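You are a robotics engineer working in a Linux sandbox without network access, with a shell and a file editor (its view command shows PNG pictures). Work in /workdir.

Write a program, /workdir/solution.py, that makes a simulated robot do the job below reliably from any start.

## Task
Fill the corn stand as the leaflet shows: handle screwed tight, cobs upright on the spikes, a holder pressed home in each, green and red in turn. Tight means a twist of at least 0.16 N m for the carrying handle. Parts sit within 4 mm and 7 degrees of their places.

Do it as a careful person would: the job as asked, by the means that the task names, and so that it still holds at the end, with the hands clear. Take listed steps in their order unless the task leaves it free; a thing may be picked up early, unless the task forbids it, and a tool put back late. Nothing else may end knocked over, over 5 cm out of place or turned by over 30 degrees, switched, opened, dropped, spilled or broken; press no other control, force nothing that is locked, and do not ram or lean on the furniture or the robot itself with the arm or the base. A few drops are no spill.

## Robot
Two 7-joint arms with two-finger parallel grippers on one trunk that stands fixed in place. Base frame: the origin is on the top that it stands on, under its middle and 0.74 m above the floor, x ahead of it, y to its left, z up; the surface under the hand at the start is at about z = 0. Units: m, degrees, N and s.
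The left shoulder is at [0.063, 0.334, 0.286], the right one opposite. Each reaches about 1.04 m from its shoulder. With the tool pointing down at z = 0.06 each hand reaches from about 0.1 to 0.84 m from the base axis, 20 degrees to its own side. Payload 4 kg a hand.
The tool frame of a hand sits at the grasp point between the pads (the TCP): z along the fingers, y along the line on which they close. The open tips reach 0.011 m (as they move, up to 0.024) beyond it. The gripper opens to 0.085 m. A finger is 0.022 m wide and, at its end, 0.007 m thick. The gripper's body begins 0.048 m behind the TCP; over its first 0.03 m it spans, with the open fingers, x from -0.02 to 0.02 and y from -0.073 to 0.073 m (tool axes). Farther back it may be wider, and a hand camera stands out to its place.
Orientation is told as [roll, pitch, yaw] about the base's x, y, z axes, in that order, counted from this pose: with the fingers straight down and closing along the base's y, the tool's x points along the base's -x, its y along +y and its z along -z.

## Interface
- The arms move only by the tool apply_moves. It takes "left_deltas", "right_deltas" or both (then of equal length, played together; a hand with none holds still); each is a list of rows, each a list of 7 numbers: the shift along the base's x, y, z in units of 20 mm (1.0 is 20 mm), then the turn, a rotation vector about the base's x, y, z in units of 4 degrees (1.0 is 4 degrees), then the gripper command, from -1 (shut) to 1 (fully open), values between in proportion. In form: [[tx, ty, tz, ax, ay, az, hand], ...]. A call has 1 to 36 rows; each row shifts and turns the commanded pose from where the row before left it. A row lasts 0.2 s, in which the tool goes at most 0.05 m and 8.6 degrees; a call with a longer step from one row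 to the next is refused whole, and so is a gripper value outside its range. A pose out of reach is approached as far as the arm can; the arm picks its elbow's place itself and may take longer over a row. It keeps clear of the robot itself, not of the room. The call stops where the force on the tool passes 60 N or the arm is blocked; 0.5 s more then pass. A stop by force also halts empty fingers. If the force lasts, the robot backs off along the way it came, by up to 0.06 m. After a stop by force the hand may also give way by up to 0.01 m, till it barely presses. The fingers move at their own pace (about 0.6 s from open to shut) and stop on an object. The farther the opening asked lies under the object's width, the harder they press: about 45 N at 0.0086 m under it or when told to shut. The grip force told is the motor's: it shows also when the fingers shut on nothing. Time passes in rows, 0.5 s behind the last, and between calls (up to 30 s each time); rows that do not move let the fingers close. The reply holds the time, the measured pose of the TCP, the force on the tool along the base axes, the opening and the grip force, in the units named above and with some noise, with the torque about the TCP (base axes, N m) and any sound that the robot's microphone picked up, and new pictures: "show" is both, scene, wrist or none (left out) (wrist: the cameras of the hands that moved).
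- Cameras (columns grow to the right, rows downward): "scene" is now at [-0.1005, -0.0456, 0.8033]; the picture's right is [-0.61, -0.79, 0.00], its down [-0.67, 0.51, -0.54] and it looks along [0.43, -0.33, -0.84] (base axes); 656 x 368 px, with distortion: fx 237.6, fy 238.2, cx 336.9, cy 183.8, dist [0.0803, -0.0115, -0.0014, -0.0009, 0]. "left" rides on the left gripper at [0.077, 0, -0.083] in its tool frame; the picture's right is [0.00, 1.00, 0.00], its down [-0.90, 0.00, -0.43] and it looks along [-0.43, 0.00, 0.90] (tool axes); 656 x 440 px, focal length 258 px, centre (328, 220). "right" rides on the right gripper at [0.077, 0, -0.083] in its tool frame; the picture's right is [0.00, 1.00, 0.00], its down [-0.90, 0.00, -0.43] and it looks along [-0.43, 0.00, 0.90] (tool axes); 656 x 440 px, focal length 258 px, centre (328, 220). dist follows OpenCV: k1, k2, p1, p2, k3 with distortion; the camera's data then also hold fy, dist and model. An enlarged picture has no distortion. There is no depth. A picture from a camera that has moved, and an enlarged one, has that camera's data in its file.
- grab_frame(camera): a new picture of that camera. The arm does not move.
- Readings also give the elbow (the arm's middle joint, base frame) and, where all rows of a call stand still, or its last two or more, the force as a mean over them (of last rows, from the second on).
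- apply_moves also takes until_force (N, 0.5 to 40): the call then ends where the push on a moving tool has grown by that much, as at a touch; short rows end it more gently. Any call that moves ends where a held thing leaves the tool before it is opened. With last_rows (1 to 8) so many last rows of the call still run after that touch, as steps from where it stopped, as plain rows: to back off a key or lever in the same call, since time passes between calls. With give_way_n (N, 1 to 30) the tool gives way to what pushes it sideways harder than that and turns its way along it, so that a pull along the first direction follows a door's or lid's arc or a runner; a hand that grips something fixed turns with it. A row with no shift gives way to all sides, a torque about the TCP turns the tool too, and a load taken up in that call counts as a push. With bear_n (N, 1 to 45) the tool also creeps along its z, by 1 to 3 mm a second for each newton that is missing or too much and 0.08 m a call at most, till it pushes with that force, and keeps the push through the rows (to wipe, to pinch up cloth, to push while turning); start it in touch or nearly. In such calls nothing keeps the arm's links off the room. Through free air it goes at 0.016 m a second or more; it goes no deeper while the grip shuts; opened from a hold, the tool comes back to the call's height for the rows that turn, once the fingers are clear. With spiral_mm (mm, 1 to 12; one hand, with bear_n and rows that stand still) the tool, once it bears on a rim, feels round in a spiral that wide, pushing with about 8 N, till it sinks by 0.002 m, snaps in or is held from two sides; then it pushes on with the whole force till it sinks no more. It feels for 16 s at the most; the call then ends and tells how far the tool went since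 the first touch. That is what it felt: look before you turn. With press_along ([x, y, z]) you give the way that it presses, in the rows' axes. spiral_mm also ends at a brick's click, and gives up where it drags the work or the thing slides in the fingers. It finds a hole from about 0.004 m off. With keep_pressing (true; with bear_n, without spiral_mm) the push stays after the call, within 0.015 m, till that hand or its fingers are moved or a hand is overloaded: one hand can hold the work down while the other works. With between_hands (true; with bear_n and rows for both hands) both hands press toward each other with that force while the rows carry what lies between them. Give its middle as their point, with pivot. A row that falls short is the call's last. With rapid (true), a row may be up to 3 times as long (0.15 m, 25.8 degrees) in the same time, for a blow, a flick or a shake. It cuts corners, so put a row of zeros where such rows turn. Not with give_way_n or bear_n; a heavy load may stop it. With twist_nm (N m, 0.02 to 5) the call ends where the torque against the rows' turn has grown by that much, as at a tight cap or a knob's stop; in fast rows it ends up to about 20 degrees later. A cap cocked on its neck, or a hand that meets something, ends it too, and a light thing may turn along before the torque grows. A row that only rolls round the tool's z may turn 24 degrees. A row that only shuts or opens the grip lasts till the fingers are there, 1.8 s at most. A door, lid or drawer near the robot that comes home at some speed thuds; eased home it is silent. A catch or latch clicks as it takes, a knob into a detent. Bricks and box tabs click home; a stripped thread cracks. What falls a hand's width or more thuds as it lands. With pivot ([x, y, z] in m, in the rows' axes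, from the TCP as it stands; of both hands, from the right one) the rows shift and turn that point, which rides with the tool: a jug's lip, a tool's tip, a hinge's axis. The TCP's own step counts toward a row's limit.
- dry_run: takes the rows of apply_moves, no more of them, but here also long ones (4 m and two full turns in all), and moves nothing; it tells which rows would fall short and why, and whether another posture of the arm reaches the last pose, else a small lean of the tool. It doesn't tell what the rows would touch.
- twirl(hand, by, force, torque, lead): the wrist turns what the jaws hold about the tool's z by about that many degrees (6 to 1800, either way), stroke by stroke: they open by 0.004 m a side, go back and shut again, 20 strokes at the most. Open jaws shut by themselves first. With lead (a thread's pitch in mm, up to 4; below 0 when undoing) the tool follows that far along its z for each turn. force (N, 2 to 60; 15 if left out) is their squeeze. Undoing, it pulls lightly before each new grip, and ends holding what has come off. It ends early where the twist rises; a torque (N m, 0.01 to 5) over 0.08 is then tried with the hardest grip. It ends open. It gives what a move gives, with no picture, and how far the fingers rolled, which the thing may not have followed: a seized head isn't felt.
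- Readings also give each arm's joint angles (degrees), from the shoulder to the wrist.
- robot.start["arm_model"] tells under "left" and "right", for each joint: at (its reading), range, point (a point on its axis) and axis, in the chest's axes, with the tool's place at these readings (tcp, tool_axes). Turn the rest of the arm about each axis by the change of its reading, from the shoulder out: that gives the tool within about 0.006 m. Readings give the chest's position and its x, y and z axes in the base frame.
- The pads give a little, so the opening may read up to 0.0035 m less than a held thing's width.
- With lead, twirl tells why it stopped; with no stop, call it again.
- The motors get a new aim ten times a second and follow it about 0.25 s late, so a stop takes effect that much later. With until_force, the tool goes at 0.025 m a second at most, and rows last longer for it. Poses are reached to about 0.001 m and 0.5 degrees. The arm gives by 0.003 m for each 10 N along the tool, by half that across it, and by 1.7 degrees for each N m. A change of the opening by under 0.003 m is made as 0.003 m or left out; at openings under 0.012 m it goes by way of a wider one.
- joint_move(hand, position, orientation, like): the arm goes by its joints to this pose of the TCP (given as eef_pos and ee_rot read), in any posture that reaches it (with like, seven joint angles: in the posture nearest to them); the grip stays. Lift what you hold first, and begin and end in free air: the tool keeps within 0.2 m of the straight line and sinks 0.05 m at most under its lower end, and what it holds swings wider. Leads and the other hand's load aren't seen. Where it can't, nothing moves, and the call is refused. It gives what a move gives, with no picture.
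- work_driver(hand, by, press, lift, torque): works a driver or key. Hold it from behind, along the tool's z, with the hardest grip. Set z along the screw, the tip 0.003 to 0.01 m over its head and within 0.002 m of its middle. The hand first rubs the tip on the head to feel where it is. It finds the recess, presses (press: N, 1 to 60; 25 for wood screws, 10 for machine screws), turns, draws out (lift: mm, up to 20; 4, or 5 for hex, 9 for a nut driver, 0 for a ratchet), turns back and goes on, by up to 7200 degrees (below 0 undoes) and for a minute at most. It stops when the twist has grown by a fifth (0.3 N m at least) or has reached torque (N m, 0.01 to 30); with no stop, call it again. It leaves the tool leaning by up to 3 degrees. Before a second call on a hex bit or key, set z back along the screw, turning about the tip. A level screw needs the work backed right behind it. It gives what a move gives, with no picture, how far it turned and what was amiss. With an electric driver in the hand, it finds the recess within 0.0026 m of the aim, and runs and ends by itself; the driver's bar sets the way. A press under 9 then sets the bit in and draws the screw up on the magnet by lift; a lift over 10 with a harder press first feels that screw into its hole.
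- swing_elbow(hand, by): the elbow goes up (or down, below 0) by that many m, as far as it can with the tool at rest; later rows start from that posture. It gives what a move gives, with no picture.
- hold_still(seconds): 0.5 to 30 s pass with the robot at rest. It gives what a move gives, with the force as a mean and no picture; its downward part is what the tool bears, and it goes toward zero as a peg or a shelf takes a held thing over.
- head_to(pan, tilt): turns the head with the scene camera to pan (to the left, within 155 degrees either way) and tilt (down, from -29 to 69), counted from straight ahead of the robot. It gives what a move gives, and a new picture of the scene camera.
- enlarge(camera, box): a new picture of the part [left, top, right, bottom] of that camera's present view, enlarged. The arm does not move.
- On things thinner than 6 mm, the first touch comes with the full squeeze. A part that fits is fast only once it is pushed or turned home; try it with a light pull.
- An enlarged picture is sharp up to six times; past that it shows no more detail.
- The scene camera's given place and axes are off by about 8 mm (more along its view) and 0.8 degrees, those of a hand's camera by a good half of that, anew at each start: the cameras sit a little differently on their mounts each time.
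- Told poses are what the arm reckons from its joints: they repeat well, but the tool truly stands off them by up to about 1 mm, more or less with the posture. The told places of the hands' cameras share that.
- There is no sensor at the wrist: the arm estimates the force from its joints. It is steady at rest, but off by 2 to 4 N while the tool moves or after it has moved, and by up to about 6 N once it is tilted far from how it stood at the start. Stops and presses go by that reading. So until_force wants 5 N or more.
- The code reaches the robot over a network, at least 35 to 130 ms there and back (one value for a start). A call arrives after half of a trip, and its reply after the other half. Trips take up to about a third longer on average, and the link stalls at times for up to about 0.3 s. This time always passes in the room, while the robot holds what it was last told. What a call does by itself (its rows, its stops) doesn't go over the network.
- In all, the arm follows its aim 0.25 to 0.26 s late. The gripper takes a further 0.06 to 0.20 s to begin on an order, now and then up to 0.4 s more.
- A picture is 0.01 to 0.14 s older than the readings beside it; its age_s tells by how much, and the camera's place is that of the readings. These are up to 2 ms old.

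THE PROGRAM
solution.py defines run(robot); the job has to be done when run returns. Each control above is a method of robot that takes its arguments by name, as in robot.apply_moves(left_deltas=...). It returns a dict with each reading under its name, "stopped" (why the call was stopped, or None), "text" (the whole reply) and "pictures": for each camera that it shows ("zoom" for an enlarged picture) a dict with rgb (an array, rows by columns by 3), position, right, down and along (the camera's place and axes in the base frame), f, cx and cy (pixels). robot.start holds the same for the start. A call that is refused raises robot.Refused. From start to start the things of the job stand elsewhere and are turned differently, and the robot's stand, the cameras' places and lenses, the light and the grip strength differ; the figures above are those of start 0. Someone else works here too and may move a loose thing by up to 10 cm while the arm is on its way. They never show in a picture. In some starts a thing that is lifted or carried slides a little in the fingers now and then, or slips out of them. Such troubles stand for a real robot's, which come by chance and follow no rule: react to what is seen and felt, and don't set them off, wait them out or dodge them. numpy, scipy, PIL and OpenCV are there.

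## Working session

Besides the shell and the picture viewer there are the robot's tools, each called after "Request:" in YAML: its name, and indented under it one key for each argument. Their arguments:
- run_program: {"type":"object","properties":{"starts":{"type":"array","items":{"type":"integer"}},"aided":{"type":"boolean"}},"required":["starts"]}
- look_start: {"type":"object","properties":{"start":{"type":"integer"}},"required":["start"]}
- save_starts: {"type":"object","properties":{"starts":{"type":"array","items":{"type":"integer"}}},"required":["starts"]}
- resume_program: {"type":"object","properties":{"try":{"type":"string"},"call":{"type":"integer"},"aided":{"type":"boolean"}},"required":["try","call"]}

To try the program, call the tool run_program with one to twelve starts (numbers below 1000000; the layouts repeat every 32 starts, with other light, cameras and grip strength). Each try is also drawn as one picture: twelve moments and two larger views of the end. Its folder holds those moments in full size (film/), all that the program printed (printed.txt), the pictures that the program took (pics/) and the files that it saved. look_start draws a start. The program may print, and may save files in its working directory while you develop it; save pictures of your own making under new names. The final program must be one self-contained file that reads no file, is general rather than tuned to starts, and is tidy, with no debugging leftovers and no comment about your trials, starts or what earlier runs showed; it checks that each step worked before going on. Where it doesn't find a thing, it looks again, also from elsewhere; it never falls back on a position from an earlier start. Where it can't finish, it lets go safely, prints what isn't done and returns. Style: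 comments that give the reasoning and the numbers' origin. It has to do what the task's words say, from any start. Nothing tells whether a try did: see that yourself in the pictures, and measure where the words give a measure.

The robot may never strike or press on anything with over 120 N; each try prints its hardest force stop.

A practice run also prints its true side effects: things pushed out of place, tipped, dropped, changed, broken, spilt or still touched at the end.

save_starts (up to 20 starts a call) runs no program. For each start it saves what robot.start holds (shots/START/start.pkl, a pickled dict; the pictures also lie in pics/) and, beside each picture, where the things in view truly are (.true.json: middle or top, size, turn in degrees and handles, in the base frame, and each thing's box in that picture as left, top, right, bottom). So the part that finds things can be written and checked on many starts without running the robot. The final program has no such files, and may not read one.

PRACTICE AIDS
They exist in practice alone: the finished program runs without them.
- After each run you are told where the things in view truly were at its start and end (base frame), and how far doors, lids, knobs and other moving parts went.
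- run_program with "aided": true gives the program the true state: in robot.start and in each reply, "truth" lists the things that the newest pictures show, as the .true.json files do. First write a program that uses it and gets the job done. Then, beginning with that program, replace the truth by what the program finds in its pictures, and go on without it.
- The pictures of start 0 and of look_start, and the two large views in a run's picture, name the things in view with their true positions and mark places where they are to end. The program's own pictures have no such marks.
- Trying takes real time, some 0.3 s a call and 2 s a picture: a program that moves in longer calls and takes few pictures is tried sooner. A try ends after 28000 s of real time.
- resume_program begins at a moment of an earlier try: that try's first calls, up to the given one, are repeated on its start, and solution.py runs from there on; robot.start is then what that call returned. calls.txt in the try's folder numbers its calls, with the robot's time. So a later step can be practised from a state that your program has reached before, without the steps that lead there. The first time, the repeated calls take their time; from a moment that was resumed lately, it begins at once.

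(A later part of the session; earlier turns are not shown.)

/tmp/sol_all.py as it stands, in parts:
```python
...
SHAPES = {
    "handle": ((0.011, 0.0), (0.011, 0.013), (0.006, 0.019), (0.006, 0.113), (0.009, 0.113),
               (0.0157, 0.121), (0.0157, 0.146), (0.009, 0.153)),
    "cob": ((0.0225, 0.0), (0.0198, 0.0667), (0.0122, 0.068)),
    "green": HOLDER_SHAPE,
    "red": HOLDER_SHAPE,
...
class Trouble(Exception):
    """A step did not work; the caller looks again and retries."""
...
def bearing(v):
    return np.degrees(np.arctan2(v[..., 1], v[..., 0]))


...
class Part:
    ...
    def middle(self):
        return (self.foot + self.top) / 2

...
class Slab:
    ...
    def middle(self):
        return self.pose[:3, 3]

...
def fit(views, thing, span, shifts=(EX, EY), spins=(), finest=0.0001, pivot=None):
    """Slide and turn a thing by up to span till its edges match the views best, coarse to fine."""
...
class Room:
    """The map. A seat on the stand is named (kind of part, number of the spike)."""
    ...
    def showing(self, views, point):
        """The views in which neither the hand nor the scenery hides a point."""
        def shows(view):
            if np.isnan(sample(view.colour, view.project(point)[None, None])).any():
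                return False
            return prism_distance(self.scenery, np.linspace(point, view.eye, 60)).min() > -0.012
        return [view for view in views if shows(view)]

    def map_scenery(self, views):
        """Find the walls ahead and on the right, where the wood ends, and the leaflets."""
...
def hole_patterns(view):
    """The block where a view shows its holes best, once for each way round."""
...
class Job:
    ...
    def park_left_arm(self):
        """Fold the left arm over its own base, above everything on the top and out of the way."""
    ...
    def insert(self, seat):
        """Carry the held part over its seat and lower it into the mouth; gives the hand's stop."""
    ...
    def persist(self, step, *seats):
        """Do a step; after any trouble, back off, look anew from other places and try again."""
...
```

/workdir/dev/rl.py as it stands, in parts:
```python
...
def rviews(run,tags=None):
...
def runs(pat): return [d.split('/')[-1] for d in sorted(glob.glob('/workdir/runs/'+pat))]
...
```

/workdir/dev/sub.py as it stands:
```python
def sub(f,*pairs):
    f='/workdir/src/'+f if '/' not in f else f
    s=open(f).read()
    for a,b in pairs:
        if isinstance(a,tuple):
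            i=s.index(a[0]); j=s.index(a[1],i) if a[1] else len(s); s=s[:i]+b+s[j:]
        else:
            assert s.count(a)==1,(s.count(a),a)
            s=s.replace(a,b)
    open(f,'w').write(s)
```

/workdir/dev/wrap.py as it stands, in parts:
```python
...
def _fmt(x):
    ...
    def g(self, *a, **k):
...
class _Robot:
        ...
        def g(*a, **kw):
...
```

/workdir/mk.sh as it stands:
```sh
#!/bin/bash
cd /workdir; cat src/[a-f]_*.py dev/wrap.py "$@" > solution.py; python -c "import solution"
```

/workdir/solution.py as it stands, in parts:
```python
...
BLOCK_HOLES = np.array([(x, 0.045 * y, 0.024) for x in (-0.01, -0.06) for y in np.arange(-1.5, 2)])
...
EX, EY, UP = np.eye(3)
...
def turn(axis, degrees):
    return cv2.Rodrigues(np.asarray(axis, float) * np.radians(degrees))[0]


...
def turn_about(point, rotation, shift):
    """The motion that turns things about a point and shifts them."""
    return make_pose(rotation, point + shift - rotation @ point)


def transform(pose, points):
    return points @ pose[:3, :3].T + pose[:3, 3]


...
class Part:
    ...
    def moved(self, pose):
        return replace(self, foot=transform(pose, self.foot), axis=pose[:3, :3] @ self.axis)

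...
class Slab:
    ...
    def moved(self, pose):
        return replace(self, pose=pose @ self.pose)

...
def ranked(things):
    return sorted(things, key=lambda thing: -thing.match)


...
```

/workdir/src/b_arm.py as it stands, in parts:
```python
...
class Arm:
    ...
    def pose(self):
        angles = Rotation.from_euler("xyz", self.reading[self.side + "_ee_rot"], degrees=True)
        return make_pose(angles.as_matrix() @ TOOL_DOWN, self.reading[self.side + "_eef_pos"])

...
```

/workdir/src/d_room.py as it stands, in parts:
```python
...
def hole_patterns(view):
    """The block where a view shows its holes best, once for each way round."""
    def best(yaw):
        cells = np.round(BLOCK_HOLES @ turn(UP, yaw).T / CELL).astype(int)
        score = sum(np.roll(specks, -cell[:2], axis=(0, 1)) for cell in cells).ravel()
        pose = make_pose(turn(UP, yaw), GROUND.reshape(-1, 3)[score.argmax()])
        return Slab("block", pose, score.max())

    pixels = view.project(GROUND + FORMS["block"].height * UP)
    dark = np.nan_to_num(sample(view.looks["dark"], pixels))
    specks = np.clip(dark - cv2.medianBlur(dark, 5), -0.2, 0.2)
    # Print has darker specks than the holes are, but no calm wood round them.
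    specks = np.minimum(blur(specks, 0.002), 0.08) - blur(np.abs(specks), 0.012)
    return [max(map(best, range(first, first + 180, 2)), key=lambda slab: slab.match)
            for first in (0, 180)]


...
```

```bash
cd /workdir; cat > dev/x_map.py <<'E'
def work(J):
    J.park_left_arm(); J.persist(lambda: None)
    print([(k,sum(p.kind==k for p in J.room.loose)) for k in SHAPES], _fmt(J.room.slabs['block']))
    raise Trouble('map only')
Job.work=work
Job.give_up=lambda J:None
ALL_SEATS=list(ALL_SEATS)
_pr=print
def print(*a,**k): _pr(*(a[:1] if str(a[0]).startswith('Stopped') else a),**k)
E
./mk.sh dev/x_map.py; cat src/c_camera.py
```

```text
# ---------------------------------------------------------------------------------------------
# Pictures
# ---------------------------------------------------------------------------------------------
CELL = 0.003        # the top within the arm's reach, as a grid of points
GROUND = np.moveaxis(np.mgrid[-0.1:0.9:CELL, -1.3:0.45:CELL, 0:1], 0, -1)[:, :, 0]


def ramp(values, zero_at, one_at):
    return np.clip((values - zero_at) / (one_at - zero_at), 0, 1)


def sample(image, pixels):
    """The image between its pixels, not-a-number outside it; pixels is (rows, columns, 2)."""
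    return cv2.remap(image, pixels.astype(np.float32), None, cv2.INTER_LINEAR,
                     borderValue=(np.nan,) * 3)


def paint(canvas, outlines, value=1):
    """Fill the hull of each two outlines in a row: the silhouette of the body they bound."""
    for pair in zip(outlines, outlines[1:]):
        corners = np.clip(np.vstack(pair), -1e4, 1e4).round().astype(np.int32)
        cv2.fillConvexPoly(canvas, cv2.convexHull(corners), value)
    return canvas


class Camera:
    """What is learnt about the hand camera at each start."""

    def __init__(self):
        self.mount = np.eye(4)      # from its told pose to its true one
        self.gains = np.ones(3)     # these undo its colour cast

    def balance(self, views):
        """Set the gains by the bare top, which fills most of the views round the arm's base."""
        patch = GROUND[20:230:3, 130:330:3]     # x from 0 to 0.6, y from -0.9 to -0.3
        logs = np.log([sample(view.raw, view.project(patch)) for view in views])
        cast = np.nanmedian((logs - logs[..., 1:2]).reshape(-1, 3), axis=0)
        self.gains = np.exp([0.19, 0.0, -0.29] - cast)      # its wood, beside white paper
        for view in views:
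            view.forget()


class View:
    """A picture of the hand camera, with the tool's pose and opening at that time."""

    def __init__(self, camera, picture, tool, opening):
        self.camera, self.tool, self.opening = camera, tool, opening
        # The offset keeps the grain of black areas out of the colour ratios.
        self.raw = cv2.GaussianBlur(np.float32(picture["rgb"]), (0, 0), 0.6) + 8
        self.size = self.raw.shape[:2]
        self.focal = picture["f"]
        self.centre = np.array([picture["cx"], picture["cy"]]) - 0.5    # in array indices
        axes = np.transpose([picture["right"], picture["down"], picture["along"]])
        self.told = make_pose(Rotation.from_matrix(axes).as_matrix(), picture["position"])

    @property
    def pose(self):
        return self.told @ self.camera.mount

    @property
    def eye(self):
        return self.pose[:3, 3]

    def project(self, points):
        local = (points - self.eye) @ self.pose[:3, :3]
        return self.centre + self.focal * local[..., :2] / np.maximum(local[..., 2:], 0.005)

    def rays(self, pixels):
        flat = (np.asarray(pixels) - self.centre) / self.focal
        return unit(flat @ self.pose[:3, :2].T + self.pose[:3, 2])

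    def on_level(self, pixels, z):
        rays = self.rays(pixels)
        return self.eye + rays * ((z - self.eye[2]) / np.minimum(rays[..., 2:], -1e-3))

    def scale(self, point):
        """Pixels to the metre at a point."""
        return self.focal / np.maximum((point - self.eye) @ self.pose[:3, 2], 0.02)

    def mask(self, surfaces, grow):
        """The pixels within so many pixels of the silhouettes of these surfaces."""
        canvas = np.ones(self.size, np.uint8)
        for surface in surfaces:
            paint(canvas, self.project(surface), 0)
        return cv2.distanceTransform(canvas, cv2.DIST_L2, 3) <= grow

    @cached_property
    def colour(self):
        """The picture without its colour cast, not-a-number where the hand is in the way."""
        solids = [transform(self.tool, solid_points(solid, 1.0)).reshape(2, -1, 3)
                  for solid in hand_solids(self.opening)[:13]]
        # Till its mount is known, the camera may see the fingers 5 degrees off.
        slack = 0.09 if np.array_equal(self.camera.mount, np.eye(4)) else 0.004
        colour = self.raw * np.float32(self.camera.gains)
        colour[self.mask(solids, slack * self.focal)] = np.nan
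        return colour

    @cached_property
    def looks(self):
        """How much each pixel looks like each thing, 0 to 1.

        Hue and saturation are: table 33 and 0.4, block and knob 36 and 0.65, kernels 45 and
        0.7, core 45 and 0.35, paper and walls under 0.25. Glare changes the hue little.
        """
        red, green, blue = np.moveaxis(self.colour, 2, 0)
        saturation = 1 - blue / red
        hue = 60 * (green - blue) / np.maximum(red - blue, 1)
        hue = np.where(self.raw[..., 0] > 245, np.minimum(hue, 50), hue)    # red burns out first
        timber = ramp(hue, 22, 28) * ramp(hue, 43, 39) * ramp(saturation, 0.22, 0.32)
        light = green / np.median(np.append(green[timber > 0.5], 120))
        chroma = light * (red - blue) / green
        corn = ramp(hue, 38, 43) * ramp(hue, 62, 54) * ramp(saturation, 0.12, 0.3)
        # Steel is paler than wood and lighter than the plate; from afar, it is 6 pixels wide.
        thin = [cv2.morphologyEx(np.nan_to_num(np.log(image)), cv2.MORPH_TOPHAT, np.ones((11, 11)))
                for image in (blue / red, blue / 255)]
        looks = {
            "shaft": ramp(3 * thin[0] + thin[1], 0.2, 1.0) * ramp(saturation, 0.55, 0.35),
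            "knob": timber * ramp(saturation, 0.4, 0.55),
            "red": ramp((red - green - np.abs(green - blue)) / (red + green), 0.05, 0.33),
            "green": ramp((green - np.maximum(red, blue)) / (red + green), -0.03, 0.22),
            "cob": corn * ramp(chroma, 0.15, 0.35),
            "timber": timber,
            "pale": ramp(saturation, 0.75, 0.15),
            "dark": -np.log(light),
            "stand": ramp(np.log(light), 0.2, -1.2) * ramp(saturation, 0.75, 0.35),
            "tray": ramp(saturation, 0.08, -0.1) * ramp(light, 0.4, 0.6),
            "leaflet": ramp(saturation, 0.45, 0.1) * ramp(light, 0.4, 1.4),
        }
        # For edges of whatever colours; where clutter could pass for them, they have to be clean.
        looks["any"] = looks["clean"] = np.log(self.colour) / 0.25
        return {kind: np.float32(image) for kind, image in looks.items()}

    def forget(self):
        """Drop what was worked out with the camera's earlier data."""
        for name in ("colour", "looks"):
            vars(self).pop(name, None)


def outline(view, surface, count=72):
    """Evenly spaced points on a surface's silhouette, and its outward normals in the picture."""
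    pixels = view.project(surface)
    origin, zoom = pixels.min(axis=(0, 1)), 400 / np.ptp(pixels, axis=(0, 1)).max()
    canvas = paint(np.zeros((401, 401), np.uint8), (pixels - origin) * zoom)
    contour = cv2.findContours(canvas, cv2.RETR_EXTERNAL, cv2.CHAIN_APPROX_NONE)[0][0][:, 0]
    picks = np.linspace(0, len(contour), count, endpoint=False).astype(int)
    along = (np.roll(contour, -5, axis=0) - np.roll(contour, 5, axis=0))[picks]
    edge = contour[picks] / zoom + origin
    nearest = norm(edge[:, None] - pixels.reshape(-1, 2)).argmin(axis=1)
    ranges = norm(surface.reshape(-1, 3)[nearest] - view.eye)
    return view.eye + ranges[:, None] * view.rays(edge), unit(along[:, ::-1] * [-1.0, 1.0])


def edges(view, thing):
    """The edges to look for, as (look, surface, the step in that look that is usual there)."""
    def circle(radius, centre, axis):
        return rings([(radius, 0.0)] * 2, centre, axis, 72)

    if thing.kind == "stand":
        inside = circle(RIM_INSIDE, thing.middle + FORMS["stand"].height * UP, UP)
        return [("dark", thing.surface(), 0.8), ("dark", inside, 0.8)]
    if thing.kind == "cob" and thing.axis @ unit(view.eye - thing.top) > 0.45:
        return [("cob", thing.surface(), 0.8),
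                ("pale", circle(CORE_RADIUS, thing.top, thing.axis), 0.25),
                ("dark", circle(0.0022, thing.top - 0.004 * thing.axis, thing.axis), 0.4)]
    if thing.kind == "handle" and norm(view.eye - thing.top) < 0.13:
        # In the fingers, the knob would outweigh the foot, whose side mirrors the plate under it.
        return [("any", thing.surface()[1:3], 0.8), ("any", thing.surface()[4:], 0.8)]
    if thing.kind == "handle" and not thing.upright:
        # Collar, shaft and knob count alike: the long shaft alone tells neither height nor slope.
        return [("clean", piece, 0.8) for piece in np.split(thing.surface(), [2, 4])]
    # Steel mirrors what is round it, the block is wood on wood, and the tray pales in bright light.
    looks = {"handle": ["clean"], "block": ["any"], "tray": ["tray", "any"]}
    return [(look, thing.surface(), 0.8) for look in looks.get(thing.kind, [thing.kind])]


def contrast(view, thing, motions, reach):
    """How well the edges match after each small motion (shift, spin about the middle).

    The picture is compared at reach inside and outside the edges. Hidden edges do not count,
    as long as a third shows. One strong edge can't make up for a missing one.
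    """
    total = np.zeros(len(motions))
    if np.isnan(sample(view.raw, view.project(thing.middle)[None, None])).all():
        return total
    marks = edges(view, thing)
    for look, surface, usual in marks:
        points, normals = outline(view, surface)
        flow = motions[:, None, :3] + np.cross(motions[:, None, 3:], points - thing.middle)
        pixels = view.project(points + flow)
        across = normals * max(reach * view.scale(thing.middle), 1.5)
        image = view.looks[look]
        step = sample(image, pixels - across) - sample(image, pixels + across)
        if step.ndim == 3:
            step = np.tanh(norm(step))
        if look == "clean":
            # Grain and clutter change along an outline as much as across it; a real edge doesn't.
            along = across[:, ::-1] * [-1.0, 1.0]
            drift = sample(image, pixels + across - along) - sample(image, pixels + across + along)
            step -= np.tanh(norm(drift)) / 2
        shown = np.maximum(np.isfinite(step).sum(axis=1), len(points) / 3)
        total += np.tanh(np.nansum(step, axis=1) / shown / usual) / len(marks)
    return total


def fit(views, thing, span, shifts=(EX, EY), spins=(), finest=0.0001, pivot=None):
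    """Slide and turn a thing by up to span till its edges match the views best, coarse to fine."""
    lever = thing.middle - (thing.middle if pivot is None else pivot)
    size = norm(thing.surface() - thing.middle + lever).max()
    basis = [(*shift, 0, 0, 0) for shift in shifts]
    basis += [(*np.cross(spin, lever) / size, *spin / size) for spin in spins]
    steps = 3 if len(basis) < 5 else 2
    grid = np.array(list(itertools.product(range(-steps, steps + 1), repeat=len(basis))))
    step = span / steps
    while True:
        motions = step * grid @ basis
        scores = np.mean([contrast(view, thing, motions, max(step, 0.0005)) for view in views], 0)
        # Of motions that match equally well, take the smallest.
        best = np.argmax(scores - 0.0005 * norm(grid))
        motion = turn_about(thing.middle, cv2.Rodrigues(motions[best, 3:])[0], motions[best, :3])
        thing = replace(thing.moved(motion), match=scores[best])
        step /= 2
        if step < finest:
            return thing


def best_fit(views, guesses, span, propped=False):
    """Fit all guesses roughly and the best few of them finely.

    They keep their heights and slopes, unless they may be propped up and match clearly better so.
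    """
    def refined(thing, span, finest):
        spins = () if getattr(thing, "upright", thing.kind == "stand") else (UP,)
        return fit(views, thing, span, spins=spins, finest=finest)

    rough = ranked(refined(guess, span, span / 7) for guess in guesses)[:3]
    level = ranked(refined(thing, span / 3, 0.0001) for thing in rough)[0]
    if not propped:
        return level
    free = ranked(fit(views, part, 0.8 * span, (EX, EY, UP), square_to(part.axis), 0.0002)
                  for part in (*rough[1:], *level.either_way()))[0]
    return free if free.match > max(level.match, 0.5) + 0.05 else level


def ranked(things):
    return sorted(things, key=lambda thing: -thing.match)


def mosaic(views, look, points):
    """The median of a look over the views that show each point of a grid."""
    layers = np.sort([sample(view.looks[look], view.project(points)) for view in views], axis=0)
    shown = np.isfinite(layers).sum(axis=0, keepdims=True)
    middle = np.take_along_axis(layers, np.concatenate([(shown - 1) // 2, shown // 2]), axis=0)
    return np.nan_to_num(middle.mean(axis=0))
```

Request:
run_program:
  starts: [94,126,158,2001,2002,2003,2004,2005]
  aided: true

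```text
start 94: the program ran to its end; ended at 62 s after 28 calls; force stops 0; side effects: none; picture: runs/037_start94/film.png
truly, at the start (base frame, m): corn stand middle [0.31, -0.37, 0.02], turned -90.0 degrees; corn cob middle [0.278, -0.055, 0.038], turned -87.0 degrees; corn cob middle [0.282, -0.123, 0.038], turned -47.0 degrees; corn cob middle [0.286, -0.191, 0.038], turned -7.0 degrees; corn cob middle [0.36, -0.05, 0.038], turned 33.0 degrees; corn cob middle [0.367, -0.186, 0.038], turned 73.0 degrees; corn cob middle [0.442, -0.046, 0.038], turned 113.0 degrees; corn cob middle [0.445, -0.114, 0.038], turned 153.0 degrees; corn cob middle [0.449, -0.182, 0.038], turned -167.0 degrees; carrying handle middle [0.37, -0.61, 0.101], turned 90.0 degrees; green corn holder middle [0.042, -0.489, 0.01], turned 172.0 degrees; green corn holder middle [0.458, -0.587, 0.01], turned 66.0 degrees; green corn holder middle [0.463, -0.733, 0.01], turned -116.0 degrees; red corn holder middle [0.256, -0.633, 0.033], turned 54.0 degrees; red corn holder middle [0.391, -0.505, 0.01], turned -121.0 degrees; red corn holder middle [0.082, -0.685, 0.01], turned 175.0 degrees
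truly, at the end (base frame, m): corn stand middle [0.31, -0.37, 0.02], turned -90.0 degrees; corn cob middle [0.278, -0.055, 0.038], turned -87.0 degrees; corn cob middle [0.282, -0.123, 0.038], turned -47.0 degrees; corn cob middle [0.286, -0.191, 0.038], turned -7.0 degrees; corn cob middle [0.36, -0.05, 0.038], turned 33.0 degrees; corn cob middle [0.367, -0.186, 0.038], turned 73.0 degrees; corn cob middle [0.442, -0.046, 0.038], turned 113.0 degrees; corn cob middle [0.445, -0.114, 0.038], turned 153.0 degrees; corn cob middle [0.449, -0.182, 0.038], turned -167.0 degrees; carrying handle middle [0.37, -0.61, 0.101], turned 90.0 degrees; green corn holder middle [0.042, -0.489, 0.01], turned 172.0 degrees; green corn holder middle [0.152, -0.478, 0.01], turned 127.0 degrees; green corn holder middle [0.458, -0.587, 0.01], turned 66.0 degrees; green corn holder middle [0.463, -0.733, 0.01], turned -116.0 degrees; red corn holder middle [0.134, -0.402, 0.01], turned -106.0 degrees; red corn holder middle [0.256, -0.633, 0.033], turned 54.0 degrees
[('handle', 1), ('cob', 8), ('green', 4), ('red', 4)] block([ 315.5 -610.5] 0.0 m0.81)
Stopped, as map only. Not done:
t 62 cpu 15 pics 12

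start 126: the program ran to its end; ended at 73 s after 33 calls; force stops 0; side effects: none; picture: runs/037_start126/film.png
truly, at the start (base frame, m): corn stand middle [0.31, -0.37, 0.02], turned -90.0 degrees; corn cob middle [0.278, -0.055, 0.038], turned -87.0 degrees; corn cob middle [0.282, -0.123, 0.038], turned -47.0 degrees; corn cob middle [0.286, -0.191, 0.038], turned -7.0 degrees; corn cob middle [0.36, -0.05, 0.038], turned 33.0 degrees; corn cob middle [0.367, -0.186, 0.038], turned 73.0 degrees; corn cob middle [0.442, -0.046, 0.038], turned 113.0 degrees; corn cob middle [0.445, -0.114, 0.038], turned 153.0 degrees; corn cob middle [0.449, -0.182, 0.038], turned -167.0 degrees; carrying handle middle [0.37, -0.61, 0.101], turned 90.0 degrees; green corn holder middle [0.042, -0.489, 0.01], turned 172.0 degrees; green corn holder middle [0.458, -0.587, 0.01], turned 66.0 degrees; green corn holder middle [0.463, -0.733, 0.01], turned -116.0 degrees; red corn holder middle [0.256, -0.633, 0.033], turned 54.0 degrees; red corn holder middle [0.391, -0.505, 0.01], turned -121.0 degrees; red corn holder middle [0.082, -0.685, 0.01], turned 175.0 degrees
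truly, at the end (base frame, m): corn stand middle [0.31, -0.37, 0.02], turned -90.0 degrees; corn cob middle [0.278, -0.055, 0.038], turned -87.0 degrees; corn cob middle [0.282, -0.123, 0.038], turned -47.0 degrees; corn cob middle [0.286, -0.191, 0.038], turned -7.0 degrees; corn cob middle [0.36, -0.05, 0.038], turned 33.0 degrees; corn cob middle [0.367, -0.186, 0.038], turned 73.0 degrees; corn cob middle [0.442, -0.046, 0.038], turned 113.0 degrees; corn cob middle [0.445, -0.114, 0.038], turned 153.0 degrees; corn cob middle [0.449, -0.182, 0.038], turned -167.0 degrees; carrying handle middle [0.37, -0.61, 0.101], turned 90.0 degrees; green corn holder middle [0.042, -0.489, 0.01], turned 172.0 degrees; green corn holder middle [0.152, -0.478, 0.01], turned 127.0 degrees; green corn holder middle [0.458, -0.587, 0.01], turned 66.0 degrees; green corn holder middle [0.463, -0.733, 0.01], turned -116.0 degrees; red corn holder middle [0.134, -0.402, 0.01], turned -106.0 degrees; red corn holder middle [0.256, -0.633, 0.033], turned 54.0 degrees
[('handle', 1), ('cob', 8), ('green', 4), ('red', 4)] block([ 315.  -609.5] 0.0 m0.80)
Stopped, as map only. Not done:
t 73 cpu 15 pics 15

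start 158: the program ran to its end; ended at 76 s after 34 calls; force stops 0; side effects: none; picture: runs/037_start158/film.png
truly, at the start (base frame, m): corn stand middle [0.31, -0.37, 0.02], turned -90.0 degrees; corn cob middle [0.278, -0.055, 0.038], turned -87.0 degrees; corn cob middle [0.282, -0.123, 0.038], turned -47.0 degrees; corn cob middle [0.286, -0.191, 0.038], turned -7.0 degrees; corn cob middle [0.36, -0.05, 0.038], turned 33.0 degrees; corn cob middle [0.367, -0.186, 0.038], turned 73.0 degrees; corn cob middle [0.442, -0.046, 0.038], turned 113.0 degrees; corn cob middle [0.445, -0.114, 0.038], turned 153.0 degrees; corn cob middle [0.449, -0.182, 0.038], turned -167.0 degrees; carrying handle middle [0.37, -0.61, 0.101], turned 90.0 degrees; green corn holder middle [0.042, -0.489, 0.01], turned 172.0 degrees; green corn holder middle [0.458, -0.587, 0.01], turned 66.0 degrees; green corn holder middle [0.463, -0.733, 0.01], turned -116.0 degrees; red corn holder middle [0.256, -0.633, 0.033], turned 54.0 degrees; red corn holder middle [0.391, -0.505, 0.01], turned -121.0 degrees; red corn holder middle [0.082, -0.685, 0.01], turned 175.0 degrees
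truly, at the end (base frame, m): corn stand middle [0.31, -0.37, 0.02], turned -90.0 degrees; corn cob middle [0.278, -0.055, 0.038], turned -87.0 degrees; corn cob middle [0.282, -0.123, 0.038], turned -47.0 degrees; corn cob middle [0.286, -0.191, 0.038], turned -7.0 degrees; corn cob middle [0.36, -0.05, 0.038], turned 33.0 degrees; corn cob middle [0.367, -0.186, 0.038], turned 73.0 degrees; corn cob middle [0.442, -0.046, 0.038], turned 113.0 degrees; corn cob middle [0.445, -0.114, 0.038], turned 153.0 degrees; corn cob middle [0.449, -0.182, 0.038], turned -167.0 degrees; carrying handle middle [0.37, -0.61, 0.101], turned 90.0 degrees; green corn holder middle [0.042, -0.489, 0.01], turned 172.0 degrees; green corn holder middle [0.152, -0.478, 0.01], turned 127.0 degrees; green corn holder middle [0.458, -0.587, 0.01], turned 66.0 degrees; green corn holder middle [0.463, -0.733, 0.01], turned -116.0 degrees; red corn holder middle [0.134, -0.402, 0.01], turned -106.0 degrees; red corn holder middle [0.256, -0.633, 0.033], turned 54.0 degrees
[('handle', 1), ('cob', 8), ('green', 4), ('red', 4)] block([ 315. -610.] 0.0 m0.80)
Stopped, as map only. Not done:
t 75 cpu 15 pics 15

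start 2001: the program ran to its end; ended at 90 s after 40 calls; force stops 0; side effects: none; picture: runs/037_start2001/film.png
truly, at the start (base frame, m): corn stand middle [0.31, -0.37, 0.02], turned -90.0 degrees; corn cob middle [0.225, -0.054, 0.038], turned -87.0 degrees; corn cob middle [0.229, -0.122, 0.038], turned -47.0 degrees; corn cob middle [0.232, -0.19, 0.038], turned -7.0 degrees; corn cob middle [0.307, -0.05, 0.038], turned 33.0 degrees; corn cob middle [0.314, -0.186, 0.038], turned 73.0 degrees; corn cob middle [0.389, -0.046, 0.038], turned 113.0 degrees; corn cob middle [0.392, -0.114, 0.038], turned 153.0 degrees; corn cob middle [0.396, -0.182, 0.038], turned -167.0 degrees; carrying handle middle [0.37, -0.61, 0.101], turned 90.0 degrees; green corn holder middle [0.424, -0.524, 0.01], turned 172.0 degrees; green corn holder middle [0.464, -0.434, 0.01], turned -116.0 degrees; green corn holder middle [0.063, -0.654, 0.01], turned -88.0 degrees; green corn holder middle [0.333, -0.77, 0.01], turned -170.0 degrees; red corn holder middle [0.251, -0.765, 0.01], turned 173.0 degrees; red corn holder middle [0.477, -0.514, 0.01], turned 68.0 degrees
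truly, at the end (base frame, m): corn stand middle [0.31, -0.37, 0.02], turned -90.0 degrees; corn cob middle [0.225, -0.054, 0.038], turned -87.0 degrees; corn cob middle [0.229, -0.122, 0.038], turned -47.0 degrees; corn cob middle [0.232, -0.19, 0.038], turned -7.0 degrees; corn cob middle [0.307, -0.05, 0.038], turned 33.0 degrees; corn cob middle [0.314, -0.186, 0.038], turned 73.0 degrees; corn cob middle [0.389, -0.046, 0.038], turned 113.0 degrees; corn cob middle [0.392, -0.114, 0.038], turned 153.0 degrees; corn cob middle [0.396, -0.182, 0.038], turned -167.0 degrees; carrying handle middle [0.37, -0.61, 0.101], turned 90.0 degrees; green corn holder middle [0.424, -0.524, 0.01], turned 172.0 degrees; green corn holder middle [0.464, -0.434, 0.01], turned -116.0 degrees; green corn holder middle [0.063, -0.654, 0.01], turned -88.0 degrees; green corn holder middle [0.333, -0.77, 0.01], turned -170.0 degrees; red corn holder middle [0.251, -0.765, 0.01], turned 173.0 degrees; red corn holder middle [0.182, -0.602, 0.01], turned -127.0 degrees
[('handle', 1), ('cob', 8), ('green', 4), ('red', 4)] block([ 314.5 -610. ] 0.0 m0.78)
Stopped, as map only. Not done:
t 90 cpu 18 pics 18

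start 2002: the program ran to its end; ended at 86 s after 40 calls; force stops 0; side effects: none; picture: runs/037_start2002/film.png
truly, at the start (base frame, m): corn stand middle [0.31, -0.37, 0.02], turned -90.0 degrees; corn cob middle [0.231, -0.059, 0.038], turned -85.0 degrees; corn cob middle [0.237, -0.126, 0.038], turned -45.0 degrees; corn cob middle [0.243, -0.194, 0.038], turned -5.0 degrees; corn cob middle [0.313, -0.052, 0.038], turned 35.0 degrees; corn cob middle [0.324, -0.187, 0.038], turned 75.0 degrees; corn cob middle [0.394, -0.045, 0.038], turned 115.0 degrees; corn cob middle [0.4, -0.112, 0.038], turned 155.0 degrees; corn cob middle [0.406, -0.18, 0.038], turned -165.0 degrees; carrying handle middle [0.37, -0.61, 0.101], turned 90.0 degrees; green corn holder middle [0.473, -0.675, 0.01], turned -45.0 degrees; green corn holder middle [0.125, -0.72, 0.01], turned 135.0 degrees; green corn holder middle [0.464, -0.473, 0.01], turned -98.0 degrees; green corn holder middle [0.074, -0.566, 0.01], turned -147.0 degrees; red corn holder middle [0.277, -0.497, 0.01], turned -38.0 degrees; red corn holder middle [0.267, -0.787, 0.01], turned -79.0 degrees
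truly, at the end (base frame, m): corn stand middle [0.31, -0.37, 0.02], turned -90.0 degrees; corn cob middle [0.231, -0.059, 0.038], turned -85.0 degrees; corn cob middle [0.237, -0.126, 0.038], turned -45.0 degrees; corn cob middle [0.243, -0.194, 0.038], turned -5.0 degrees; corn cob middle [0.313, -0.052, 0.038], turned 35.0 degrees; corn cob middle [0.324, -0.187, 0.038], turned 75.0 degrees; corn cob middle [0.394, -0.045, 0.038], turned 115.0 degrees; corn cob middle [0.4, -0.112, 0.038], turned 155.0 degrees; corn cob middle [0.406, -0.18, 0.038], turned -165.0 degrees; carrying handle middle [0.37, -0.61, 0.101], turned 90.0 degrees; green corn holder middle [0.125, -0.72, 0.01], turned 135.0 degrees; green corn holder middle [0.464, -0.473, 0.01], turned -98.0 degrees; green corn holder middle [0.074, -0.566, 0.01], turned -147.0 degrees; red corn holder middle [0.277, -0.497, 0.01], turned -38.0 degrees; red corn holder middle [0.166, -0.573, 0.01], turned -2.0 degrees; red corn holder middle [0.267, -0.787, 0.01], turned -79.0 degrees
[('handle', 1), ('cob', 8), ('green', 4), ('red', 4)] block([ 315.5 -608.5] -0.5 m0.80)
Stopped, as map only. Not done:
t 86 cpu 17 pics 18

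start 2003: the program ran to its end; ended at 59 s after 27 calls; force stops 0; side effects: none; picture: runs/037_start2003/film.png
truly, at the start (base frame, m): corn stand middle [0.31, -0.37, 0.02], turned -90.0 degrees; corn cob middle [0.202, -0.044, 0.038], turned -88.0 degrees; corn cob middle [0.204, -0.112, 0.038], turned -48.0 degrees; corn cob middle [0.206, -0.18, 0.038], turned -8.0 degrees; corn cob middle [0.284, -0.042, 0.038], turned 32.0 degrees; corn cob middle [0.288, -0.178, 0.038], turned 72.0 degrees; corn cob middle [0.366, -0.039, 0.038], turned 112.0 degrees; corn cob middle [0.368, -0.107, 0.038], turned 152.0 degrees; corn cob middle [0.37, -0.175, 0.038], turned -168.0 degrees; carrying handle middle [0.37, -0.61, 0.101], turned 90.0 degrees; green corn holder middle [0.141, -0.735, 0.01], turned -10.0 degrees; green corn holder middle [0.088, -0.447, 0.01], turned -111.0 degrees; green corn holder middle [0.477, -0.697, 0.01], turned -36.0 degrees; green corn holder middle [0.178, -0.542, 0.01], turned -44.0 degrees; red corn holder middle [0.444, -0.549, 0.01], turned -34.0 degrees; red corn holder middle [0.098, -0.575, 0.01], turned -171.0 degrees
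truly, at the end (base frame, m): corn stand middle [0.31, -0.37, 0.02], turned -90.0 degrees; corn cob middle [0.202, -0.044, 0.038], turned -88.0 degrees; corn cob middle [0.204, -0.112, 0.038], turned -48.0 degrees; corn cob middle [0.206, -0.18, 0.038], turned -8.0 degrees; corn cob middle [0.284, -0.042, 0.038], turned 32.0 degrees; corn cob middle [0.288, -0.178, 0.038], turned 72.0 degrees; corn cob middle [0.366, -0.039, 0.038], turned 112.0 degrees; corn cob middle [0.368, -0.107, 0.038], turned 152.0 degrees; corn cob middle [0.37, -0.175, 0.038], turned -168.0 degrees; carrying handle middle [0.37, -0.61, 0.101], turned 90.0 degrees; green corn holder middle [0.141, -0.735, 0.01], turned -10.0 degrees; green corn holder middle [0.088, -0.447, 0.01], turned -111.0 degrees; green corn holder middle [0.477, -0.697, 0.01], turned -36.0 degrees; green corn holder middle [0.178, -0.542, 0.01], turned -44.0 degrees; red corn holder middle [0.444, -0.549, 0.01], turned -34.0 degrees; red corn holder middle [0.098, -0.575, 0.01], turned -171.0 degrees
[('handle', 1), ('cob', 8), ('green', 4), ('red', 4)] block([ 314.5 -609. ] 0.5 m0.78)
Stopped, as map only. Not done:
t 59 cpu 15 pics 12

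start 2004: the program ran to its end; ended at 73 s after 34 calls; force stops 0; side effects: none; picture: runs/037_start2004/film.png
truly, at the start (base frame, m): corn stand middle [0.31, -0.37, 0.02], turned -90.0 degrees; corn cob middle [0.263, -0.042, 0.038], turned -92.0 degrees; corn cob middle [0.26, -0.11, 0.038], turned -52.0 degrees; corn cob middle [0.257, -0.178, 0.038], turned -12.0 degrees; corn cob middle [0.345, -0.045, 0.038], turned 28.0 degrees; corn cob middle [0.339, -0.181, 0.038], turned 68.0 degrees; corn cob middle [0.426, -0.048, 0.038], turned 108.0 degrees; corn cob middle [0.424, -0.116, 0.038], turned 148.0 degrees; corn cob middle [0.421, -0.184, 0.038], turned -172.0 degrees; carrying handle middle [0.412, -0.61, 0.101], turned 91.0 degrees; green corn holder middle [0.16, -0.317, 0.01], turned -146.0 degrees; green corn holder middle [0.126, -0.755, 0.01], turned -108.0 degrees; green corn holder middle [0.207, -0.759, 0.01], turned 131.0 degrees; green corn holder middle [0.113, -0.619, 0.01], turned -178.0 degrees; red corn holder middle [0.474, -0.294, 0.01], turned 21.0 degrees; red corn holder middle [0.05, -0.529, 0.01], turned 105.0 degrees
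truly, at the end (base frame, m): corn stand middle [0.31, -0.37, 0.02], turned -90.0 degrees; corn cob middle [0.263, -0.042, 0.038], turned -92.0 degrees; corn cob middle [0.26, -0.11, 0.038], turned -52.0 degrees; corn cob middle [0.257, -0.178, 0.038], turned -12.0 degrees; corn cob middle [0.345, -0.045, 0.038], turned 28.0 degrees; corn cob middle [0.339, -0.181, 0.038], turned 68.0 degrees; corn cob middle [0.426, -0.048, 0.038], turned 108.0 degrees; corn cob middle [0.424, -0.116, 0.038], turned 148.0 degrees; corn cob middle [0.421, -0.184, 0.038], turned -172.0 degrees; carrying handle middle [0.412, -0.61, 0.101], turned 91.0 degrees; green corn holder middle [0.16, -0.317, 0.01], turned -146.0 degrees; green corn holder middle [0.126, -0.755, 0.01], turned -108.0 degrees; green corn holder middle [0.113, -0.619, 0.01], turned -178.0 degrees; red corn holder middle [0.474, -0.294, 0.01], turned 21.0 degrees; red corn holder middle [0.05, -0.529, 0.01], turned 105.0 degrees; red corn holder middle [0.492, -0.627, 0.01], turned -79.0 degrees
[('handle', 1), ('cob', 8), ('green', 4), ('red', 4)] block([ 356. -610.] 1.5 m0.80)
Stopped, as map only. Not done:
t 73 cpu 16 pics 15

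start 2005: the program ran to its end; ended at 90 s after 40 calls; force stops 0; side effects: none; picture: runs/037_start2005/film.png
truly, at the start (base frame, m): corn stand middle [0.31, -0.57, 0.02], turned -90.0 degrees; corn cob middle [0.259, -0.239, 0.038], turned -90.0 degrees; corn cob middle [0.26, -0.307, 0.038], turned -50.0 degrees; corn cob middle [0.26, -0.375, 0.038], turned -10.0 degrees; corn cob middle [0.341, -0.238, 0.038], turned 30.0 degrees; corn cob middle [0.342, -0.374, 0.038], turned 70.0 degrees; corn cob middle [0.423, -0.238, 0.038], turned 110.0 degrees; corn cob middle [0.424, -0.306, 0.038], turned 150.0 degrees; corn cob middle [0.424, -0.374, 0.038], turned -170.0 degrees; carrying handle middle [0.37, -0.81, 0.101], turned 90.0 degrees; green corn holder middle [0.312, -0.975, 0.01], turned -13.0 degrees; green corn holder middle [0.461, -0.629, 0.01], turned 66.0 degrees; green corn holder middle [0.464, -0.841, 0.01], turned 166.0 degrees; green corn holder middle [0.086, -0.8, 0.01], turned -114.0 degrees; red corn holder middle [0.181, -0.81, 0.01], turned 130.0 degrees; red corn holder middle [0.139, -0.574, 0.01], turned -98.0 degrees
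truly, at the end (base frame, m): corn stand middle [0.31, -0.57, 0.02], turned -90.0 degrees; corn cob middle [0.259, -0.239, 0.038], turned -90.0 degrees; corn cob middle [0.26, -0.307, 0.038], turned -50.0 degrees; corn cob middle [0.26, -0.375, 0.038], turned -10.0 degrees; corn cob middle [0.341, -0.238, 0.038], turned 30.0 degrees; corn cob middle [0.342, -0.374, 0.038], turned 70.0 degrees; corn cob middle [0.423, -0.238, 0.038], turned 110.0 degrees; corn cob middle [0.424, -0.306, 0.038], turned 150.0 degrees; corn cob middle [0.424, -0.374, 0.038], turned -170.0 degrees; carrying handle middle [0.37, -0.81, 0.101], turned 90.0 degrees; green corn holder middle [0.312, -0.975, 0.01], turned -13.0 degrees; green corn holder middle [0.461, -0.629, 0.01], turned 66.0 degrees; green corn holder middle [0.464, -0.841, 0.01], turned 166.0 degrees; green corn holder middle [0.086, -0.8, 0.01], turned -114.0 degrees; red corn holder middle [0.181, -0.81, 0.01], turned 130.0 degrees; red corn holder middle [0.139, -0.574, 0.01], turned -98.0 degrees
[('handle', 1), ('cob', 8), ('green', 4), ('red', 4)] block([ 315. -810.] 0.0 m0.81)
Stopped, as map only. Not done:
t 90 cpu 16 pics 18
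```

```bash
cd /workdir; cat > dev/t_blk.py <<'E'
import sys; sys.path.insert(0,'/workdir/dev')
from rl import *
from multiprocessing import Pool
def one(run):
    V=list(rviews(run,['survey']))[:6]; R=Room(np.array([.06,-.33,.286])); R.map_scenery(V)
    guesses=[g for v in V for g in hole_patterns(v) if R.showing([v],g.middle)]
    fits=[fit(R.showing(V,g.middle),g,0.006,finest=0.001) for g in guesses]
    return run+'\n'+'\n'.join('   %s %.0f holes %.2f outline %.2f'%((f.middle[:2]*1000).round(),bearing(f.pose[:3,0]),g.match,f.match) for g,f in sorted(zip(guesses,fits),key=lambda p:-p[0].match-p[1].match)[:5])
for r in Pool(2).map(one,runs(sys.argv[1])): print(r)
E
python dev/t_blk.py '037*'
```

```text
037_start126
   [ 315. -609.] 0 holes 0.40 outline 0.80
   [ 316. -609.] -2 holes 0.26 outline 0.77
   [ 246. -606.] 178 holes 0.41 outline 0.53
   [ 251. -610.] -178 holes 0.41 outline 0.52
   [ 252. -610.] -178 holes 0.40 outline 0.52
037_start158
   [ 314. -610.] 2 holes 0.38 outline 0.80
   [ 315. -610.] -2 holes 0.34 outline 0.80
   [ 252. -609.] 178 holes 0.39 outline 0.61
   [ 249. -611.] -178 holes 0.39 outline 0.59
   [ 241. -610.] -178 holes 0.38 outline 0.59
037_start2001
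   [ 314. -610.] 2 holes 0.46 outline 0.78
   [ 314. -610.] 2 holes 0.46 outline 0.78
   [ 314. -610.] 2 holes 0.45 outline 0.78
   [ 246. -611.] -178 holes 0.47 outline 0.57
   [ 246. -611.] -178 holes 0.46 outline 0.57
037_start2002
   [ 315. -608.] 0 holes 0.47 outline 0.80
   [ 315. -608.] 0 holes 0.47 outline 0.80
   [ 315. -608.] -2 holes 0.47 outline 0.79
   [ 315. -608.] -2 holes 0.34 outline 0.79
   [ 249. -608.] 180 holes 0.46 outline 0.61
037_start2003
   [ 314. -609.] 2 holes 0.46 outline 0.78
   [ 251. -608.] 178 holes 0.45 outline 0.60
   [ 251. -608.] 178 holes 0.44 outline 0.60
   [ 251. -610.] -178 holes 0.46 outline 0.58
   [ 251. -610.] -178 holes 0.45 outline 0.58
037_start2004
   [ 357. -610.] 2 holes 0.47 outline 0.80
   [ 357. -610.] 2 holes 0.46 outline 0.80
   [ 357. -610.] 2 holes 0.44 outline 0.80
   [ 293. -612.] -178 holes 0.47 outline 0.57
   [ 293. -612.] -178 holes 0.46 outline 0.57
037_start2005
   [ 314. -809.] 0 holes 0.45 outline 0.81
   [ 314. -809.] 0 holes 0.45 outline 0.81
   [ 249. -809.] 178 holes 0.46 outline 0.59
   [ 249. -809.] 178 holes 0.45 outline 0.59
   [ 254. -811.] -178 holes 0.46 outline 0.59
037_start94
   [ 315. -610.] 0 holes 0.40 outline 0.81
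   [ 316. -610.] -2 holes 0.39 outline 0.78
   [ 251. -609.] 178 holes 0.40 outline 0.59
   [ 248. -610.] -178 holes 0.40 outline 0.57
   [ 250. -609.] 178 holes 0.39 outline 0.59
```

```bash
cd /workdir; python - <<'E'
import sys; sys.path.insert(0,'dev')
from sub import sub
sub('d_room.py',("""    return [max(map(best, range(first, first + 180, 2)), key=lambda slab: slab.match)
            for first in (0, 180)]
""","""    block = ranked(map(best, range(0, 360, 2)))[0]
    centre = transform(block.pose, BLOCK_HOLES.mean(axis=0))
    return [block, block.moved(turn_about(centre, turn(UP, 180), np.zeros(3)))]
"""))
E
python dev/t_blk.py '037*' | head -30; cat src/[a-f]_*.py > solution.py; python -c "import solution"; awk 'length>100' solution.py | wc -l
```

```text
037_start126
   [ 315. -609.] 0 holes 0.40 outline 0.80
   [ 316. -608.] -2 holes 0.41 outline 0.77
   [ 316. -608.] -2 holes 0.27 outline 0.77
   [ 246. -606.] 178 holes 0.41 outline 0.53
   [ 249. -609.] 180 holes 0.40 outline 0.53
037_start158
   [ 315. -609.] -2 holes 0.39 outline 0.80
   [ 314. -610.] 2 holes 0.38 outline 0.80
   [ 315. -610.] -2 holes 0.34 outline 0.80
   [ 252. -609.] 178 holes 0.39 outline 0.61
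   [ 241. -610.] -178 holes 0.38 outline 0.59
037_start2001
   [ 314. -610.] 2 holes 0.47 outline 0.78
   [ 314. -610.] 2 holes 0.46 outline 0.78
   [ 314. -610.] 2 holes 0.45 outline 0.78
   [ 246. -611.] -178 holes 0.47 outline 0.57
   [ 246. -611.] -178 holes 0.46 outline 0.57
037_start2002
   [ 315. -608.] 0 holes 0.47 outline 0.80
   [ 315. -608.] 0 holes 0.47 outline 0.80
   [ 315. -607.] -2 holes 0.35 outline 0.79
   [ 249. -608.] 180 holes 0.47 outline 0.61
   [ 249. -608.] 180 holes 0.47 outline 0.61
037_start2003
   [ 314. -610.] 2 holes 0.46 outline 0.78
   [ 314. -610.] 2 holes 0.45 outline 0.78
   [ 315. -608.] -2 holes 0.44 outline 0.78
   [ 251. -608.] 178 holes 0.44 outline 0.60
   [ 251. -610.] -178 holes 0.46 outline 0.58
0
```

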